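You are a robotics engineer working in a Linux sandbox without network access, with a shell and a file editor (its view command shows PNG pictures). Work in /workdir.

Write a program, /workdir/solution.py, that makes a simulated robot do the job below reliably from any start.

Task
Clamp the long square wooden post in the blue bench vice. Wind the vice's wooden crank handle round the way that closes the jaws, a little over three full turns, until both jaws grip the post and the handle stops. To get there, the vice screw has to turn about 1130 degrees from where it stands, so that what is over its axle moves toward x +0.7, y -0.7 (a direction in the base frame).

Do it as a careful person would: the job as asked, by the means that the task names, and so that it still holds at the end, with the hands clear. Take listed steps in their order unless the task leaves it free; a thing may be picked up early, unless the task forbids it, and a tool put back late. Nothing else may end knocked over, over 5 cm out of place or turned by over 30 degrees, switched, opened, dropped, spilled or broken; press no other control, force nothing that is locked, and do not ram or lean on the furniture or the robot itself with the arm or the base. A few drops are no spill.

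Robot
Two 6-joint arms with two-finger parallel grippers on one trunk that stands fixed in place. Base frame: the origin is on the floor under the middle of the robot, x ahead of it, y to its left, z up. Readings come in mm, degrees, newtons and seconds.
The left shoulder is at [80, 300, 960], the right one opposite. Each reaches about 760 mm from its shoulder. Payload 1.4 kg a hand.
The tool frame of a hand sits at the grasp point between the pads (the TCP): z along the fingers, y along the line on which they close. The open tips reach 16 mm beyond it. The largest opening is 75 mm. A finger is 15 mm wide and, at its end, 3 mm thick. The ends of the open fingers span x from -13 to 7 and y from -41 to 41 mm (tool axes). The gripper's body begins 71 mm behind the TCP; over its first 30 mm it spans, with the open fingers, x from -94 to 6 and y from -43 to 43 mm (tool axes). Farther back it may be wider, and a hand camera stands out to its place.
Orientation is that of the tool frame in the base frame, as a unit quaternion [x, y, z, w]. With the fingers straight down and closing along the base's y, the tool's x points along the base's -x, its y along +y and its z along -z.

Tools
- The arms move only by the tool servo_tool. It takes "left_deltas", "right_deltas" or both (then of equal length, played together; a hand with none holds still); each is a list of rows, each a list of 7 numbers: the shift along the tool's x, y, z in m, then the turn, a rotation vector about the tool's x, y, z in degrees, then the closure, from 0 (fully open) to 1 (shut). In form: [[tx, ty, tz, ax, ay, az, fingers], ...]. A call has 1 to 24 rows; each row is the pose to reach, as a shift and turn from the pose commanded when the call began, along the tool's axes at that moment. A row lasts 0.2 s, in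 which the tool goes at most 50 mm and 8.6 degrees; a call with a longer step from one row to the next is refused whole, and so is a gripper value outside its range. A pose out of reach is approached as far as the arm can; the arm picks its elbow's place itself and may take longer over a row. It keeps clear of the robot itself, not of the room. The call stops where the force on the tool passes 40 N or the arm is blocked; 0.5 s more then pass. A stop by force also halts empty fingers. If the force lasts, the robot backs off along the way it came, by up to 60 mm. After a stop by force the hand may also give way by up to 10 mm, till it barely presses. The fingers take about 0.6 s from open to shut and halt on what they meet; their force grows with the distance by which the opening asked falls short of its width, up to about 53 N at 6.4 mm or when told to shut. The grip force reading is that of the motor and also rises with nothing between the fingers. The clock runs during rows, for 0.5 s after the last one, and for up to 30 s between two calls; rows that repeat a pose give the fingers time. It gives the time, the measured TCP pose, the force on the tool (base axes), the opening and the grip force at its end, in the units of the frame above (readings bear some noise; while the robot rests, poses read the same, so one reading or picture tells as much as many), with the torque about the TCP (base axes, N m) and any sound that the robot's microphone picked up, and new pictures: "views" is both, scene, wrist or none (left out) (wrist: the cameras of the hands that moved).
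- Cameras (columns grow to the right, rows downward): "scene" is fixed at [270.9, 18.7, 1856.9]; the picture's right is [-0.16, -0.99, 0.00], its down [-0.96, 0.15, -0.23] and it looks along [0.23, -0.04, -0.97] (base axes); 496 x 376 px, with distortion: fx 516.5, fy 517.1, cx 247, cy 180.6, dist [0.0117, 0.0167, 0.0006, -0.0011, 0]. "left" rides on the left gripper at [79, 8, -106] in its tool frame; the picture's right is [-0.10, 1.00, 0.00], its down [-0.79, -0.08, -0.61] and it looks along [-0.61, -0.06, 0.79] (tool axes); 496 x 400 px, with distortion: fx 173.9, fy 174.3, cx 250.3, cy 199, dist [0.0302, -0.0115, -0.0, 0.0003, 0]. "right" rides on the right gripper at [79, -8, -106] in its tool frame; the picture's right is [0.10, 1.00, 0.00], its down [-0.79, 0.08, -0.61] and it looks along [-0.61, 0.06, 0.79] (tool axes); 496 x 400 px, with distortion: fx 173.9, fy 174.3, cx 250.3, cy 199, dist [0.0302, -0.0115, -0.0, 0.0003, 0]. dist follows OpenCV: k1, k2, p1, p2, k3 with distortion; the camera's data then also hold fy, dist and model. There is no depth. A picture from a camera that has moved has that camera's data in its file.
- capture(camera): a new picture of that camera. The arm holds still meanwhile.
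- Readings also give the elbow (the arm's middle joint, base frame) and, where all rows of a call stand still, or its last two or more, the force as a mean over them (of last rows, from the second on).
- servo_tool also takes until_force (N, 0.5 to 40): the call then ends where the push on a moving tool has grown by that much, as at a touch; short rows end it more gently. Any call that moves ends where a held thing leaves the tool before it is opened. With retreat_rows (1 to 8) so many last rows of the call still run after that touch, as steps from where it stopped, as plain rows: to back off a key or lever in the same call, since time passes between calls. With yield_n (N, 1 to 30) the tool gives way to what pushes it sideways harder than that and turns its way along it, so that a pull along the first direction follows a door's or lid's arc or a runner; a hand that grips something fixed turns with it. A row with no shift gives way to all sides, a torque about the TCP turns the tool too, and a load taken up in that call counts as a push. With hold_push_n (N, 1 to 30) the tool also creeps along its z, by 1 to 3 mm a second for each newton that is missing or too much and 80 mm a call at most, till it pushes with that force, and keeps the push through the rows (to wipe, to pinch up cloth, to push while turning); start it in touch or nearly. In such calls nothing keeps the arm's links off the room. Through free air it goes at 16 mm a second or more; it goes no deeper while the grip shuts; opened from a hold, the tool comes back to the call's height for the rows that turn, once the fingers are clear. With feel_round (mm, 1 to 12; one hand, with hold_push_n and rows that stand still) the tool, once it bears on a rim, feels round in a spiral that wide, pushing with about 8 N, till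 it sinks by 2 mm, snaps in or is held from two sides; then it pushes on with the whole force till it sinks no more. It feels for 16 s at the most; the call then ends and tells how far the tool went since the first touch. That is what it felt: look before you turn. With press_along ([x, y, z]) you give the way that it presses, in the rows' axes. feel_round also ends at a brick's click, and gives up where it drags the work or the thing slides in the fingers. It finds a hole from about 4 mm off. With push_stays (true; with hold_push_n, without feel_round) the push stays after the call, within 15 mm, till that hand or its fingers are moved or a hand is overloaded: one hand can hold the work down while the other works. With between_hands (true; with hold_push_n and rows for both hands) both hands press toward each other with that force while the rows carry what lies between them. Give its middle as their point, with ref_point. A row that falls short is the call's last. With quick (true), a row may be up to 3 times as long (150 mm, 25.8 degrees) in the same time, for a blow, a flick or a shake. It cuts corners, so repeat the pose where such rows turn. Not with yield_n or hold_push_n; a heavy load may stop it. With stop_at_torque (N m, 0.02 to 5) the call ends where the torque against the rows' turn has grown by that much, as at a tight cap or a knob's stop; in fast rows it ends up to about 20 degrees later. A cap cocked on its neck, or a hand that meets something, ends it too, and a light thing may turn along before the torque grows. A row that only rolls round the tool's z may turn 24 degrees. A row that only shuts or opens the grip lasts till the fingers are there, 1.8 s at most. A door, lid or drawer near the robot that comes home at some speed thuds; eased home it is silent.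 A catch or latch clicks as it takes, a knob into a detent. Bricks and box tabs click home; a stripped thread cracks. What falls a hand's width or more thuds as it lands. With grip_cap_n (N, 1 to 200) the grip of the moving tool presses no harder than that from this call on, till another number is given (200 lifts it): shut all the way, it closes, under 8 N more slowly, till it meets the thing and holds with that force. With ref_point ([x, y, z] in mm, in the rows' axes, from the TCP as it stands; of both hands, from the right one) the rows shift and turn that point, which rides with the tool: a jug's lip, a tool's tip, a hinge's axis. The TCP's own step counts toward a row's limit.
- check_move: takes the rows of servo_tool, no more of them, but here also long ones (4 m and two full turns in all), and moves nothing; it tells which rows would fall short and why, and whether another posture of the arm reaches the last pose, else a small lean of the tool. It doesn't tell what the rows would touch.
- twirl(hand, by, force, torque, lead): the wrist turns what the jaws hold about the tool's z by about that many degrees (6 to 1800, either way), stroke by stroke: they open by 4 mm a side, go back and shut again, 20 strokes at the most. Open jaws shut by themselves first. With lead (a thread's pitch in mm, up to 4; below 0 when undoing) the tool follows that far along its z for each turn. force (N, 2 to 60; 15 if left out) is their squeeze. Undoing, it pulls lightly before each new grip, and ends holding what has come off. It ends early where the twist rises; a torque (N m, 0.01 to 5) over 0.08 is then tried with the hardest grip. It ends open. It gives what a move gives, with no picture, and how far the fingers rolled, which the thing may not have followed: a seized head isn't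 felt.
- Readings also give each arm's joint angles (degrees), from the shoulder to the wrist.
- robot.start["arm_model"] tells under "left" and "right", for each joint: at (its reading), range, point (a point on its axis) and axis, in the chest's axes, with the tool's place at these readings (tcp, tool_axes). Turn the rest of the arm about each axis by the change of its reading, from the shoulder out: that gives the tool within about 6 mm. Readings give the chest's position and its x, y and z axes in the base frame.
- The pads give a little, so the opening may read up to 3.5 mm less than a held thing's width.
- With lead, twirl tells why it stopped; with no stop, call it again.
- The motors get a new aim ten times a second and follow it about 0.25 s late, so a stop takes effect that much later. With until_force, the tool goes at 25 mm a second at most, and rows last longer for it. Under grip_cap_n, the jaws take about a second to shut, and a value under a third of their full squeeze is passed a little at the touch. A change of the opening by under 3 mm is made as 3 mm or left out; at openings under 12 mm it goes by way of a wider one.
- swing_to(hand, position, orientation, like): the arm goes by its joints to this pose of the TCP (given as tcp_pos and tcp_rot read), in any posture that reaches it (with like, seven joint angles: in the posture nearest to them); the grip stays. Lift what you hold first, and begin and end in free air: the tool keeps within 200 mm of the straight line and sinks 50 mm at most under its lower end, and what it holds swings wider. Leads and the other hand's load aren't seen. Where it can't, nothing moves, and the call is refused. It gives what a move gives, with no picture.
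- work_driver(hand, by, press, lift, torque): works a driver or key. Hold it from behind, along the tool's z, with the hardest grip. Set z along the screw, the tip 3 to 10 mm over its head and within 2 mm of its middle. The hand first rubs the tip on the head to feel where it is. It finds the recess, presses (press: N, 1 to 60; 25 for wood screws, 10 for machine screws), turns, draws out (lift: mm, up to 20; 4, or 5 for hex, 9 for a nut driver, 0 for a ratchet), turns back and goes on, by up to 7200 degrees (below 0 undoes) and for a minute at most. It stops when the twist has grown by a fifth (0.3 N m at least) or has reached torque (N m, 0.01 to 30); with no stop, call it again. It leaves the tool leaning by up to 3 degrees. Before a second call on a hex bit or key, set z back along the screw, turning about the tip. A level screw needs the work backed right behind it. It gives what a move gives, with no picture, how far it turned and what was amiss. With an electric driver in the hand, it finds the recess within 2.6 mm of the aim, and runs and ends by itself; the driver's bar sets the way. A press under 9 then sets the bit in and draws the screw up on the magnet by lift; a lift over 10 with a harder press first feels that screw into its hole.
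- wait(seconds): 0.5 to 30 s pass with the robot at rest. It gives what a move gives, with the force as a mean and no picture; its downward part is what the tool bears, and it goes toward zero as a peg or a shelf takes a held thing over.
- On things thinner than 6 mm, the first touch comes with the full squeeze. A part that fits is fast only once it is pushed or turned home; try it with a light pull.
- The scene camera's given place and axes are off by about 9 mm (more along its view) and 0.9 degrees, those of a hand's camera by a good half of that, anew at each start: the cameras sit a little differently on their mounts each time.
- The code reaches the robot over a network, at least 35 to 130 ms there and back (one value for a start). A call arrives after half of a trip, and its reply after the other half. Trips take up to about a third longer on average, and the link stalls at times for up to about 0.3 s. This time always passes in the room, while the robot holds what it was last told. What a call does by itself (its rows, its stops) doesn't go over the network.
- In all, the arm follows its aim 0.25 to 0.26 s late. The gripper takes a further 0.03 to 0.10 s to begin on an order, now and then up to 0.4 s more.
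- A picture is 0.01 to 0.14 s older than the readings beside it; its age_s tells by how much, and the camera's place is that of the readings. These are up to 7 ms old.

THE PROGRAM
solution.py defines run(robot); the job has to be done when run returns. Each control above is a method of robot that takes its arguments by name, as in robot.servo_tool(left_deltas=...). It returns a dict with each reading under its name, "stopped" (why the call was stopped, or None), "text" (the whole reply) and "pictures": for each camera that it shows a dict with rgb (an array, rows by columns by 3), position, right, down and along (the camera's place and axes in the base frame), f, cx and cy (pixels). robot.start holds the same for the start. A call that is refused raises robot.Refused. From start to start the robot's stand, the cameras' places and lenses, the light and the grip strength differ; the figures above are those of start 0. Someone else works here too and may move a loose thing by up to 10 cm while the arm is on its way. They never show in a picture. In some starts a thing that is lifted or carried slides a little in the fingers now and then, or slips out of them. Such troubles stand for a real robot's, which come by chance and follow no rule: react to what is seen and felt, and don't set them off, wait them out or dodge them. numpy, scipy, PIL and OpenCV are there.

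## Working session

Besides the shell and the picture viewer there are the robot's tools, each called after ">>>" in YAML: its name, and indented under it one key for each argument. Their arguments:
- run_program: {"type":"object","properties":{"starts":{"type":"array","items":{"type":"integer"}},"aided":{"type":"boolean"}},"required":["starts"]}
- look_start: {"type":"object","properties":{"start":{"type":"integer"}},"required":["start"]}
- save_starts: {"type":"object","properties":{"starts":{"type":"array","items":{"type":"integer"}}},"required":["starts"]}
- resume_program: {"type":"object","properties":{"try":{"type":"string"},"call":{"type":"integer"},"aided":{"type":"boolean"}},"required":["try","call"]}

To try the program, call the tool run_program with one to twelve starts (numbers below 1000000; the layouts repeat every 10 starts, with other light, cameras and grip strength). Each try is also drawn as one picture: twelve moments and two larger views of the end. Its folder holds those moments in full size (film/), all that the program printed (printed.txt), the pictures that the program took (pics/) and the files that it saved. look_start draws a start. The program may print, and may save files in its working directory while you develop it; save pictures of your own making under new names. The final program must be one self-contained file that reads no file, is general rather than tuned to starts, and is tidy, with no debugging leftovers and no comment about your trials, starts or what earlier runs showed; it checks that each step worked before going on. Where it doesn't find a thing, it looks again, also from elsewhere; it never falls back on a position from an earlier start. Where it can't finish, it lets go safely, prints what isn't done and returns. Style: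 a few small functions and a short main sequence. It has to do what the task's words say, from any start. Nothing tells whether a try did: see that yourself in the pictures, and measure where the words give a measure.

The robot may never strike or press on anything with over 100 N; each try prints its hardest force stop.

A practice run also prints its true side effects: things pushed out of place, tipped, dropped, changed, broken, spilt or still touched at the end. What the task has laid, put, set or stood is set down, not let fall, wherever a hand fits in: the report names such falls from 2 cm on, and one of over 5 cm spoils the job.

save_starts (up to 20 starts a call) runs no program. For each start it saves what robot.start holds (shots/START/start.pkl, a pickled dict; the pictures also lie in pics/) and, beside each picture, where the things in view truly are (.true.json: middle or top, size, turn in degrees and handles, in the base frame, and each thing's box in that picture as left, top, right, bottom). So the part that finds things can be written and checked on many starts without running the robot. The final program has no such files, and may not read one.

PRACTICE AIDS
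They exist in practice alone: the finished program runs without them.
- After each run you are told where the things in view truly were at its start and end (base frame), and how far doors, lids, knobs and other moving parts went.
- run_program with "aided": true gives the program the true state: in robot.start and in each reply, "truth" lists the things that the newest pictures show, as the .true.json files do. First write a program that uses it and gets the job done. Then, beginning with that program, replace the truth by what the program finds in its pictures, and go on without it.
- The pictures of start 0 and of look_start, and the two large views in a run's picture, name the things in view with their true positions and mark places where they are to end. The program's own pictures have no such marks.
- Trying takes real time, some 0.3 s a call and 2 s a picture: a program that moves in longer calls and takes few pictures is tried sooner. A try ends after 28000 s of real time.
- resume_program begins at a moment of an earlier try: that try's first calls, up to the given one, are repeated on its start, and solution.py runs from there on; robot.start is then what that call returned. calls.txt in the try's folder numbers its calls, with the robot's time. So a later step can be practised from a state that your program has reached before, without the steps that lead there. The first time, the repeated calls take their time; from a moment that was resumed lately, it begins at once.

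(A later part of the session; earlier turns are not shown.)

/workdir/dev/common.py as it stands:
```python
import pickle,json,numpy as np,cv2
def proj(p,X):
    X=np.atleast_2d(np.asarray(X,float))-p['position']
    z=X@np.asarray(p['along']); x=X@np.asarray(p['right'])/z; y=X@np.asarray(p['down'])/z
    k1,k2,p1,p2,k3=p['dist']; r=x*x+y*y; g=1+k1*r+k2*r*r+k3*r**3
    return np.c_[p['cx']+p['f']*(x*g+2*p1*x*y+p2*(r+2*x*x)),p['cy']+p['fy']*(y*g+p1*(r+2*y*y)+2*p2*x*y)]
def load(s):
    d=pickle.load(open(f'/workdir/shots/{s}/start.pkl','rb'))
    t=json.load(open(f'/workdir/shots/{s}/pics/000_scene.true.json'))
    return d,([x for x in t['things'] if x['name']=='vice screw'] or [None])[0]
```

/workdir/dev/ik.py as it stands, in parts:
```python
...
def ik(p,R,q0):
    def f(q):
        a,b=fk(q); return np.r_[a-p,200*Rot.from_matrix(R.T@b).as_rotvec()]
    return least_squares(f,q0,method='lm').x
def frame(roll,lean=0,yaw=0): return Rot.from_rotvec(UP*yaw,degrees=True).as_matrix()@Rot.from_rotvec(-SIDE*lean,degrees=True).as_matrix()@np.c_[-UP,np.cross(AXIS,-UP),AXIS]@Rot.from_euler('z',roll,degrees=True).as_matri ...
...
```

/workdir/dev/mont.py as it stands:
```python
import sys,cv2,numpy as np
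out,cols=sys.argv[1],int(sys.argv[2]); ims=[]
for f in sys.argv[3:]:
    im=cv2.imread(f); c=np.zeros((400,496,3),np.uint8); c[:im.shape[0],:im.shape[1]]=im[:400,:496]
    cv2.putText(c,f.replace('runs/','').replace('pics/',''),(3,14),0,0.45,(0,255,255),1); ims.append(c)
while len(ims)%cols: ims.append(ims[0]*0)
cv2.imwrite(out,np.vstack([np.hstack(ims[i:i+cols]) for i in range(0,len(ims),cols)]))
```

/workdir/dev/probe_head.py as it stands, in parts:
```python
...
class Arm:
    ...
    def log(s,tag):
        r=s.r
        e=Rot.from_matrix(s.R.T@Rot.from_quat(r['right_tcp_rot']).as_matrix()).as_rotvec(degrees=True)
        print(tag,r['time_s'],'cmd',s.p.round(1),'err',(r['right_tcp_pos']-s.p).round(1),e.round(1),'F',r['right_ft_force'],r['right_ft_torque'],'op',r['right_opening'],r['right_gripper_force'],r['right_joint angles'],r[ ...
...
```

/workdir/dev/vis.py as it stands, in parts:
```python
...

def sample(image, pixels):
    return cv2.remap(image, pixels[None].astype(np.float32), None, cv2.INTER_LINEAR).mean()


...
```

```bash
cd /workdir; cat > solution.py <<'E'
"""Clamp the post in the bench vice by winding its crank with the right hand.

The hand points along the screw, grips the handle from its end and rolls with the
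crank, taking a new grip every half turn, until the handle stops.
Units are mm, degrees and newtons. Crank angles count from straight up.
"""
import cv2
import numpy as np
from scipy.optimize import least_squares
from scipy.spatial.transform import Rotation as Rot

UP = np.array([0.0, 0.0, 1.0])
SIDE = np.array([1.0, -1.0, 0.0]) / np.sqrt(2)  # the way the crank's top has to move
AXIS = np.cross(UP, SIDE)                       # along the screw, into the vice
TURN, TURN_SHORT, TURN_OVER = 1130, 45, 300     # where the stop is due, and the leeway

HANDLE_WIDTH, HANDLE_LENGTH, CRANK_RADIUS = 24, 76, 70
BEARING_DEPTH = 85                              # from the handle's middle to the vice's front

LEVEL = Rot.from_matrix(np.column_stack([-UP, -SIDE, AXIS]))  # camera under the hand
SEAT = np.array([-10.0, 0.0, 0.0])              # the handle's middle in the tool frame
FINGERTIPS = np.array([[0.0, -39.0, 16.0], [0.0, 39.0, 16.0]])
SHOULDER, REACH = np.array([80.0, -300.0, 960.0]), 800
WRIST, WRIST_SWEEP = 4, 32                      # the pitch joint, and the room a turn needs
OPEN, SHUT = 0.0, 1.0


class Unfinished(Exception):
    """The job cannot be carried on."""


def spoke(angle):
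    """Unit vector(s) from the screw toward a handle at this crank angle."""
    angle = np.radians(angle)[..., None]
    return np.cos(angle) * UP + np.sin(angle) * SIDE


RING = spoke(np.arange(0, 360, 15))


class Crank:
    """The handle's circle, as the arm's readings place it, and the angle reached."""

    def __init__(self, handle, angle):
        self.centre = handle - CRANK_RADIUS * spoke(angle)
        self.angle = self.first_angle = angle

    def handle(self, ahead=0.0):
        return self.centre + CRANK_RADIUS * spoke(self.angle + ahead)

    def update_angle(self, point):
        offset = point - self.centre
        self.angle += np.degrees(np.arctan2(offset @ spoke(self.angle + 90),
                                            offset @ spoke(self.angle)))

    def update_centre(self, point):
        outward = spoke(self.angle)
        self.centre = self.centre + (point - self.handle()) @ outward * outward


class Arm:
    """The right arm: the pose last commanded (aim) and the pose last read."""

    def __init__(self, robot):
        self.robot, self.closure, self.roll, self.dip = robot, OPEN, 0.0, 0.0
        self.read(robot.start)
        self.aim = self.tcp, self.rot

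    def read(self, reply):
        self.reply = reply
        self.tcp = np.array(reply["right_tcp_pos"])
        self.rot = Rot.from_quat(reply["right_tcp_rot"])
        self.seat = self.tcp + self.rot.apply(SEAT)
        self.holding = -5 < reply["right_opening"] - HANDLE_WIDTH < 12

    def send(self, tcp, rot):
        shift = self.aim[1].inv().apply(tcp - self.aim[0])
        turn = (self.aim[1].inv() * rot).as_rotvec(degrees=True)
        count = min(24, 1 + int(max(np.linalg.norm(shift) / 12, np.linalg.norm(turn) / 8)))
        rows = [(np.r_[shift / 1000, turn] * (i + 1) / count).tolist() + [self.closure]
                for i in range(count)]
        self.read(self.robot.servo_tool(right_deltas=rows))
        self.aim = (self.tcp, self.rot) if self.reply["stopped"] else (tcp, rot)

    def move(self, point, roll):
        """Send the seat straight to a point, with the fingers along the screw."""
        self.roll = roll
        rot = LEVEL * Rot.from_euler("YZ", [self.dip, roll], degrees=True)
        self.send(point - rot.apply(SEAT), rot)

    def place(self, point, roll):
        """Move in free air, and make up for what the soft joints fall short by."""
        extra = np.zeros(3)
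        for _ in range(4):
            self.move(point + extra, roll)
            miss = point - self.seat
            if self.reply["stopped"] or np.linalg.norm(miss) < 4:
                break
            extra = np.clip(extra + miss, -15, 15)
        return not self.reply["stopped"] and np.linalg.norm(miss) < 12

    def grip(self, closure):
        self.closure = closure
        self.send(*self.aim)
        return self.holding

    def spare_wrist(self):
        """Dip the fingers enough for the wrist to stay off its limit all the way round."""
        limit = self.robot.start["arm_model"]["right"]["range"][WRIST][0]
        room = self.reply["right_joint angles"][WRIST] - limit
        self.dip = np.clip((WRIST_SWEEP - room) / 1.8, 0, 8)


def project(pic, points):
    """Pixels at which base-frame points appear in a picture."""
    axes = np.array([pic["right"], pic["down"], pic["along"]])
    lens = np.array([[pic["f"], 0, pic["cx"]], [0, pic.get("fy", pic["f"]), pic["cy"]], [0, 0, 1]])
    dist = np.array(pic.get("dist", np.zeros(5)), float)
    local = (np.reshape(points, (-1, 3)) - pic["position"]) @ axes.T
    return cv2.projectPoints(local, np.zeros(3), np.zeros(3), lens, dist)[0][:, 0]


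def mean_at(image, pixels):
    return cv2.remap(image, pixels[None].astype(np.float32), None, cv2.INTER_LINEAR).mean()


def wooden_outlines(rgb):
    """Outlines of convex, warm-coloured patches, at many thresholds to suit any light."""
    red, _, blue = cv2.split(cv2.GaussianBlur(rgb, (0, 0), 0.7))
    for warmth in (red - blue, red - blue / 2, 200 * (red - blue) / (red + blue + 60)):
        for level in range(10, 200, 4):
            mask = cv2.morphologyEx(np.uint8(warmth > level), cv2.MORPH_OPEN, np.ones((3, 3)))
            for outline in cv2.findContours(mask, cv2.RETR_LIST, cv2.CHAIN_APPROX_NONE)[0]:
                area = -cv2.contourArea(outline, oriented=True)  # holes count negative
                if 70 < area < 5000 and area > 0.88 * cv2.contourArea(cv2.convexHull(outline)):
                    yield outline[:, 0]


def fit_handle(pic, outline):
    """Middle of the handle that would show this outline, and the relative misfit."""
    rims = np.vstack([RING * HANDLE_WIDTH + end * AXIS * HANDLE_LENGTH for end in (-1, 1)]) / 2
    ways = np.array([RING @ UP, RING @ SIDE])
    extents = (outline @ ways).max(axis=0) + 0.3
    size = np.sqrt(cv2.contourArea(outline))

    def misfit(pose):
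        seen = project(pic, pose[:3] + Rot.from_rotvec(pose[3:], degrees=True).apply(rims))
        return np.r_[(seen @ ways).max(axis=0) - extents, 0.3 * pose[3:]]

    column, row = outline.mean(axis=0) - (pic["cx"], pic["cy"])
    ray = np.array([column, row, pic["f"]]) @ [pic["right"], pic["down"], pic["along"]]
    guess = pic["position"] + ray * np.sqrt(HANDLE_WIDTH * HANDLE_LENGTH) / size
    fit = least_squares(misfit, np.r_[guess, 0, 0, 0], method="lm", ftol=1e-3, max_nfev=150)
    return fit.x[:3], np.sqrt(np.mean(fit.fun ** 2)) / size


def hub_match(pic, blue, crank):
    """How well (up to 1) this crank's bare steel arm ends amid the vice's blue."""
    bearing = crank.centre + BEARING_DEPTH * AXIS + 22 * RING
    steel = np.linspace(crank.handle(), crank.centre, 12)[:, None] + 4 * RING[::6]
    steel = steel + AXIS * HANDLE_LENGTH / 2
    return mean_at(blue, project(pic, bearing)) - 2 * mean_at(blue, project(pic, steel))


def see_crank(pic, near=SHOULDER, within=REACH):
    """The crispest handle-shaped patch near a point that stands before the vice, or None."""
    rgb = pic["rgb"].astype(np.float32)
    edges = np.sqrt(sum((cv2.Sobel(rgb, -1, dx, 1 - dx) ** 2).sum(axis=2) for dx in (0, 1)))
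    balanced = cv2.GaussianBlur(rgb, (0, 0), 1.0) / rgb.mean(axis=(0, 1))
    blue = np.float32(balanced[..., 2] > 1.3 * balanced[..., 0] + 0.02)
    found = []
    for outline in wooden_outlines(rgb):
        handle, misfit = fit_handle(pic, outline)
        if misfit < 0.04 and np.linalg.norm(handle - near) < within:
            found.append((mean_at(edges, outline) * (1 - 10 * misfit), handle))
    for _, handle in sorted(found, key=lambda entry: -entry[0]):
        crank = max((Crank(handle, angle) for angle in range(-180, 180, 2)),
                    key=lambda option: hub_match(pic, blue, option))
        if hub_match(pic, blue, crank) > 0.4:
            return crank
    return None


def fingertip_pixel(pic, expected):
    """Top of the dark finger that rises into a window round the expected pixel, or None."""
    left, top = np.round(expected).astype(int) - 25
    window = pic["rgb"][top:top + 50, left:left + 50].mean(axis=2)
    labels = cv2.connectedComponents(np.uint8(window < 0.5 * np.percentile(window, 80)))[1]
    rising = labels[-1][labels[-1] > 0]
    if not rising.size:
        return None
    rows, columns = np.nonzero(labels == np.bincount(rising).argmax())
    if rows.min() == 0:
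        return None
    return left + columns[rows <= rows.min() + 1].mean(), top + rows.min()


def hand_picture(arm):
    """A picture from the open hand, its camera's place corrected by the fingertips in it."""
    pic = arm.robot.capture(camera="right")["pictures"]["right"]
    tips = arm.tcp + arm.rot.apply(FINGERTIPS)
    seen = [fingertip_pixel(pic, pixel) for pixel in project(pic, tips)]
    if None in seen:
        return pic
    fit = least_squares(lambda shift: (project(pic, tips - shift) - seen).ravel(), np.zeros(3))
    if np.linalg.norm(fit.x) > 25 or np.abs(fit.fun).max() > 3:
        return pic
    return {**pic, "position": pic["position"] + fit.x}


def search_views(arm):
    """Pictures to search: the scene camera's, then also the hand's from several places."""
    home = arm.seat
    yield arm.robot.start["pictures"]["scene"]
    for rise, aside in ((80, 0), (50, -90), (150, -90), (150, 30)):
        arm.place(home + rise * UP + aside * SIDE + 20 * AXIS, 0)
        yield hand_picture(arm)
        yield arm.robot.capture(camera="scene")["pictures"]["scene"]


def look_closer(arm, crank, distance):
    """See the crank anew from this far before its handle, or give None."""
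    for rise, aside in ((-0.15, 0), (0, 0.2), (-0.3, -0.2)):
        arm.place(crank.handle() + distance * (rise * UP + aside * SIDE - AXIS), 0)
        seen = see_crank(hand_picture(arm), crank.handle(), 0.65 * distance)
        if seen:
            return seen
    return None


def find_crank(arm):
    """Find the crank from afar, then close in on its handle by the hand camera."""
    for pic in search_views(arm):
        crank = see_crank(pic)
        for distance in (170, 100, 65):
            crank = crank and look_closer(arm, crank, distance)
        if crank:
            return crank
    raise Unfinished("the crank handle was not found")


def take_handle(arm, crank):
    """Pinch along the crank arm to feel where the circle lies, then grip across the arm."""
    roll = (crank.angle + 100) % 180 - 100
    if not (arm.place(crank.handle(), roll - np.copysign(90, roll)) and arm.grip(SHUT)):
        return False
    crank.update_centre(arm.seat)
    arm.grip(OPEN)
    if not (arm.place(crank.handle(), roll) and arm.grip(SHUT)):
        return False
    crank.update_angle(arm.seat)
    return True


def stroke(arm, crank):
    """Carry the handle on as far as the wrist rolls: "turned", "stopped" or "lost"."""
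    upright = 180 * round((crank.angle - arm.roll) / 180)
    push = 0
    while crank.angle - upright < 85:
        before = crank.angle
        ahead = min(30, upright + 100 - before)
        arm.move(crank.handle(ahead) + push * spoke(before + 90), before + ahead - upright)
        crank.update_angle(arm.seat)
        if not arm.holding:
            return "lost"
        if crank.angle - before < 2:
            push += 10
            if push > 20 or np.linalg.norm(arm.reply["right_ft_force"]) > 27:
                return "stopped"
        if arm.reply["stopped"]:
            return "lost"
    return "turned"


def let_go(arm, distance):
    """Open the hand and draw it straight back off the handle."""
    seat = arm.seat
    arm.grip(OPEN)
    arm.move(seat, arm.roll)
    arm.move(seat - distance * AXIS, arm.roll)


def wind(arm, crank):
    """Wind until the handle stops where the jaws meet the post; gives the angle turned."""
    setbacks = 0
    while True:
        outcome = stroke(arm, crank) if take_handle(arm, crank) else "missed"
        turned = crank.angle - crank.first_angle
        if outcome == "stopped" and turned > TURN - TURN_SHORT:
            return turned
        if turned > TURN + TURN_OVER:
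            raise Unfinished(f"the jaws met nothing in {turned:.0f} degrees")
        if outcome == "turned":
            arm.grip(OPEN)
            continue
        setbacks += 1
        if setbacks > 5:
            raise Unfinished(f"the handle was {outcome} after {turned:.0f} degrees")
        let_go(arm, 70)
        arm.place(crank.handle() - 70 * AXIS, arm.roll)
        arm.move(crank.handle(), arm.roll)


def run(robot):
    arm = Arm(robot)
    try:
        crank = find_crank(arm)
        try:
            arm.place(crank.handle() - 65 * AXIS, 0)
            arm.move(crank.handle(), 0)
            arm.spare_wrist()
            turned = wind(arm, crank)
        finally:
            let_go(arm, 140)
        print(f"The post is clamped: the handle stopped after {turned:.0f} degrees.")
    except (Unfinished, robot.Refused) as reason:
        print(f"The post is not clamped: {reason}.")
E
cp solution.py dev/clean.py
cat > /tmp/a.py <<'E'
import sys,glob,time; sys.path.insert(0,'dev')
from common import *
from clean import *
import clean
B=np.array([AXIS,SIDE,UP])
class O: pass
for f in sorted(glob.glob('runs/004*/looks.pkl')):
    h,out=pickle.load(open(f,'rb')); s=f[14:16]
    for p,tcp,q in out:
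        a=O(); a.tcp=np.array(tcp); a.rot=Rot.from_quat(q); a.robot=O(); a.robot.capture=lambda camera:{'pictures':{'right':p}}
        P=hand_picture(a); c=see_crank(P)
        s+=f" | {a.rot.inv().apply(P['position']-p['position']).round().astype(int)} "+(f"{(B@(c.handle()-h)).round().astype(int)} {c.angle}" if c else 'None')
    print(s)
E_=[]
for s in range(60):
    d,t=load(s); c=see_crank(d['pictures']['scene']); E_.append(B@(c.handle()-t['handles'][0]))
print(np.mean(E_,0),np.std(E_,0),np.min(E_,0),np.max(E_,0))
from ik import ik,frame
for h in [(548,-18,995),(583,-53,995),(619,-18,995)]:
    for off in [(0,0,0),(-15,-20,-35),(15,20,45)]:
        print(round(ik(np.array(h)+np.array(off)@B-10*UP,frame(0),[20,45,110,-60,60,0])[3]),end=' ')
print(LEVEL.as_matrix().round(2),(LEVEL*Rot.from_euler('YZ',[5,40],degrees=True)).as_matrix().round(3),frame(40,5).round(3))
E
python3 /tmp/a.py
```

```text
10 | [-8 -2  9] [-13   3  -9] 2 | [-8 -2  9] [24  3 -1] -2 | [-8 -2  9] [15  2 -1] 0 | [-8 -2  9] [19  3  4] 2
16 | [-7  3 -1] [ 8  7 -7] 0 | [-7  2 -2] [18  5 -8] -2 | [-7  3 -2] [17  4 -8] 4 | [-10   4   3] [22  3  0] -2
19 | [-8 11  2] [ 1 -7  8] -2 | [-8 11  1] [ 17 -11  37] -4 | [-8 10  1] [  4 -10  31] -2 | [-8 10  1] [ 15 -11  36] -2
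3/ | [-3 -1 -3] [ -1 -15  19] 0 | [-6  1  2] [ -6 -13  29] 0 | [-5  0  0] [ -3 -12  29] 2 | [-5  1  1] [  0 -11  26] 2
4/ | [-14  -1  10] [-21  20 -16] 2 | [0 0 0] [  3   9 -36] -2 | [-15   0  11] [ 18   8 -14] 0 | [-15   0  11] [ 17   7 -11] 2
5/ | [-13   3   3] [ 5 -1  1] -2 | [-13   3   2] [10 -2  6] 0 | [-13   3   2] [ 8 -1  7] -2 | [-13   3   2] [13 -2 11] -2
7/ | [-5 -1  4] [ -9 -23  14] -2 | [-6 -1  4] [ -2 -20  46] 0 | [-5 -1  4] [ -3 -18  44] -4 | [-6 -1  4] [ 12 -19  51] 2
8/ | [-8  2  2] [11 -2 -1] 2 | [-9  2  2] [19  0  5] -2 | [-8  2  2] [4 1 1] 0 | [-8  2  1] [17  1  9] 2
[ 7.75099939  6.06699522 -7.96352494] [11.9432407  10.50119452 17.94758835] [-14.25147775 -20.9484539  -48.94461104] [37.66294457 30.0769956  28.44276876]
-55 -65 -43 -53 -62 -41 -47 -56 -35 [[ 0.   -0.71  0.71]
 [ 0.    0.71  0.71]
 [-1.    0.    0.  ]] [[-0.502 -0.502  0.704]
 [ 0.407  0.581  0.704]
 [-0.763  0.64  -0.087]] [[-0.502 -0.502  0.704]
 [ 0.407  0.581  0.704]
 [-0.763  0.64  -0.087]]
```

```bash
cd /workdir; python3 - <<'E'
s=open('dev/clean.py').read()
s=s.replace("[[0.0, -39.0, 16.0], [0.0, 39.0, 16.0]]","[[6.0, -39.0, 15.0], [6.0, 39.0, 15.0]]")
s=s.replace('''def mean_at(image, pixels):
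    return cv2.remap(image, pixels[None].astype(np.float32), None, cv2.INTER_LINEAR).mean()
''','''def sample(image, pixels):
    return cv2.remap(image, pixels[None].astype(np.float32), None, cv2.INTER_LINEAR)[0]
''')
s=s.replace("def fit_handle(pic, outline):","def fit_handle(pic, edges, outline):").replace("= fit_handle(pic, outline)","= fit_handle(pic, edges, outline)")
s=s.replace('''    extents = (outline @ ways).max(axis=0) + 0.3
''','''    outermost = outline[(outline @ ways).argmax(axis=0)]
    steps = np.arange(-2, 3.1, 0.5)
    pull = np.array([sample(edges, outermost + step * ways.T) for step in steps]) ** 4 + 1
    extents = (outline @ ways).max(axis=0) + steps @ pull / pull.sum(axis=0)
''')
s=s.replace("return mean_at(blue, project(pic, bearing)) - 2 * mean_at(blue, project(pic, steel))","return sample(blue, project(pic, bearing)).mean() - 2 * sample(blue, project(pic, steel)).mean()")
s=s.replace("mean_at(edges, outline)","sample(edges, outline).mean()")
open('dev/clean.py','w').write(s)
E
sed -i '/^from ik/,$d' /tmp/a.py; cp /tmp/a.py dev/test_vis.py; python3 /tmp/a.py
```

```text
10 | [-2 -2  8] [34 -2 -5] 2 | [-2 -2  8] [ 17   2 -11] -2 | [-2 -2  8] [14  2 -9] 0 | [-2 -2  8] [17  3 -3] 0
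16 | [-1  3 -2] [ 14   7 -12] 0 | [-1  2 -3] [ 15   5 -15] -2 | [-1  3 -3] [ 13   5 -16] 2 | [-4  4  2] [18  3 -8] -2
19 | [-2 11  1] [ 12 -10   6] -2 | [-2 11  0] [ 21 -11  31] 2 | [-2 10  0] [  8 -11  25] -2 | [-2 10  0] [  8 -11  25] -2
3/ | [ 3 -1 -4] [ -8 -13   9] 0 | [0 1 1] [-26 -14  17] 0 | [ 1  0 -1] [  1 -11  24] 0 | [1 1 0] [ -1 -11  20] 2
4/ | [-9 -1  9] [-10  18 -21] 2 | [0 0 0] [  7   9 -35] -2 | [-9  0 10] [ 18   8 -21] -4 | [-9  0 10] [ 16   7 -17] 0
5/ | [-7  3  2] [17 -2 -4] 0 | [-7  3  2] [15 -2  2] 0 | [-7  3  2] [10 -1  1] -2 | [-7  3  2] [11 -2  4] -2
7/ | [ 1 -1  3] [-23 -21   4] -4 | [ 0 -1  3] [  5 -20  43] -4 | [ 1 -1  3] [ -3 -18  37] -2 | [ 1 -1  3] [ -8 -17  30] 0
8/ | [-2  2  1] [31 -5 -2] 2 | [-3  2  1] [13  0 -4] 0 | [-2  2  1] [10  1 -3] 0 | [-2  2  0] [13  2  1] 0
[ 11.28638328  10.78998072 -18.6467    ] [11.35879779 11.27959762 17.77875449] [ -8.86874822 -17.09958561 -61.97881456] [38.38683214 44.7154963  18.28675544]
```

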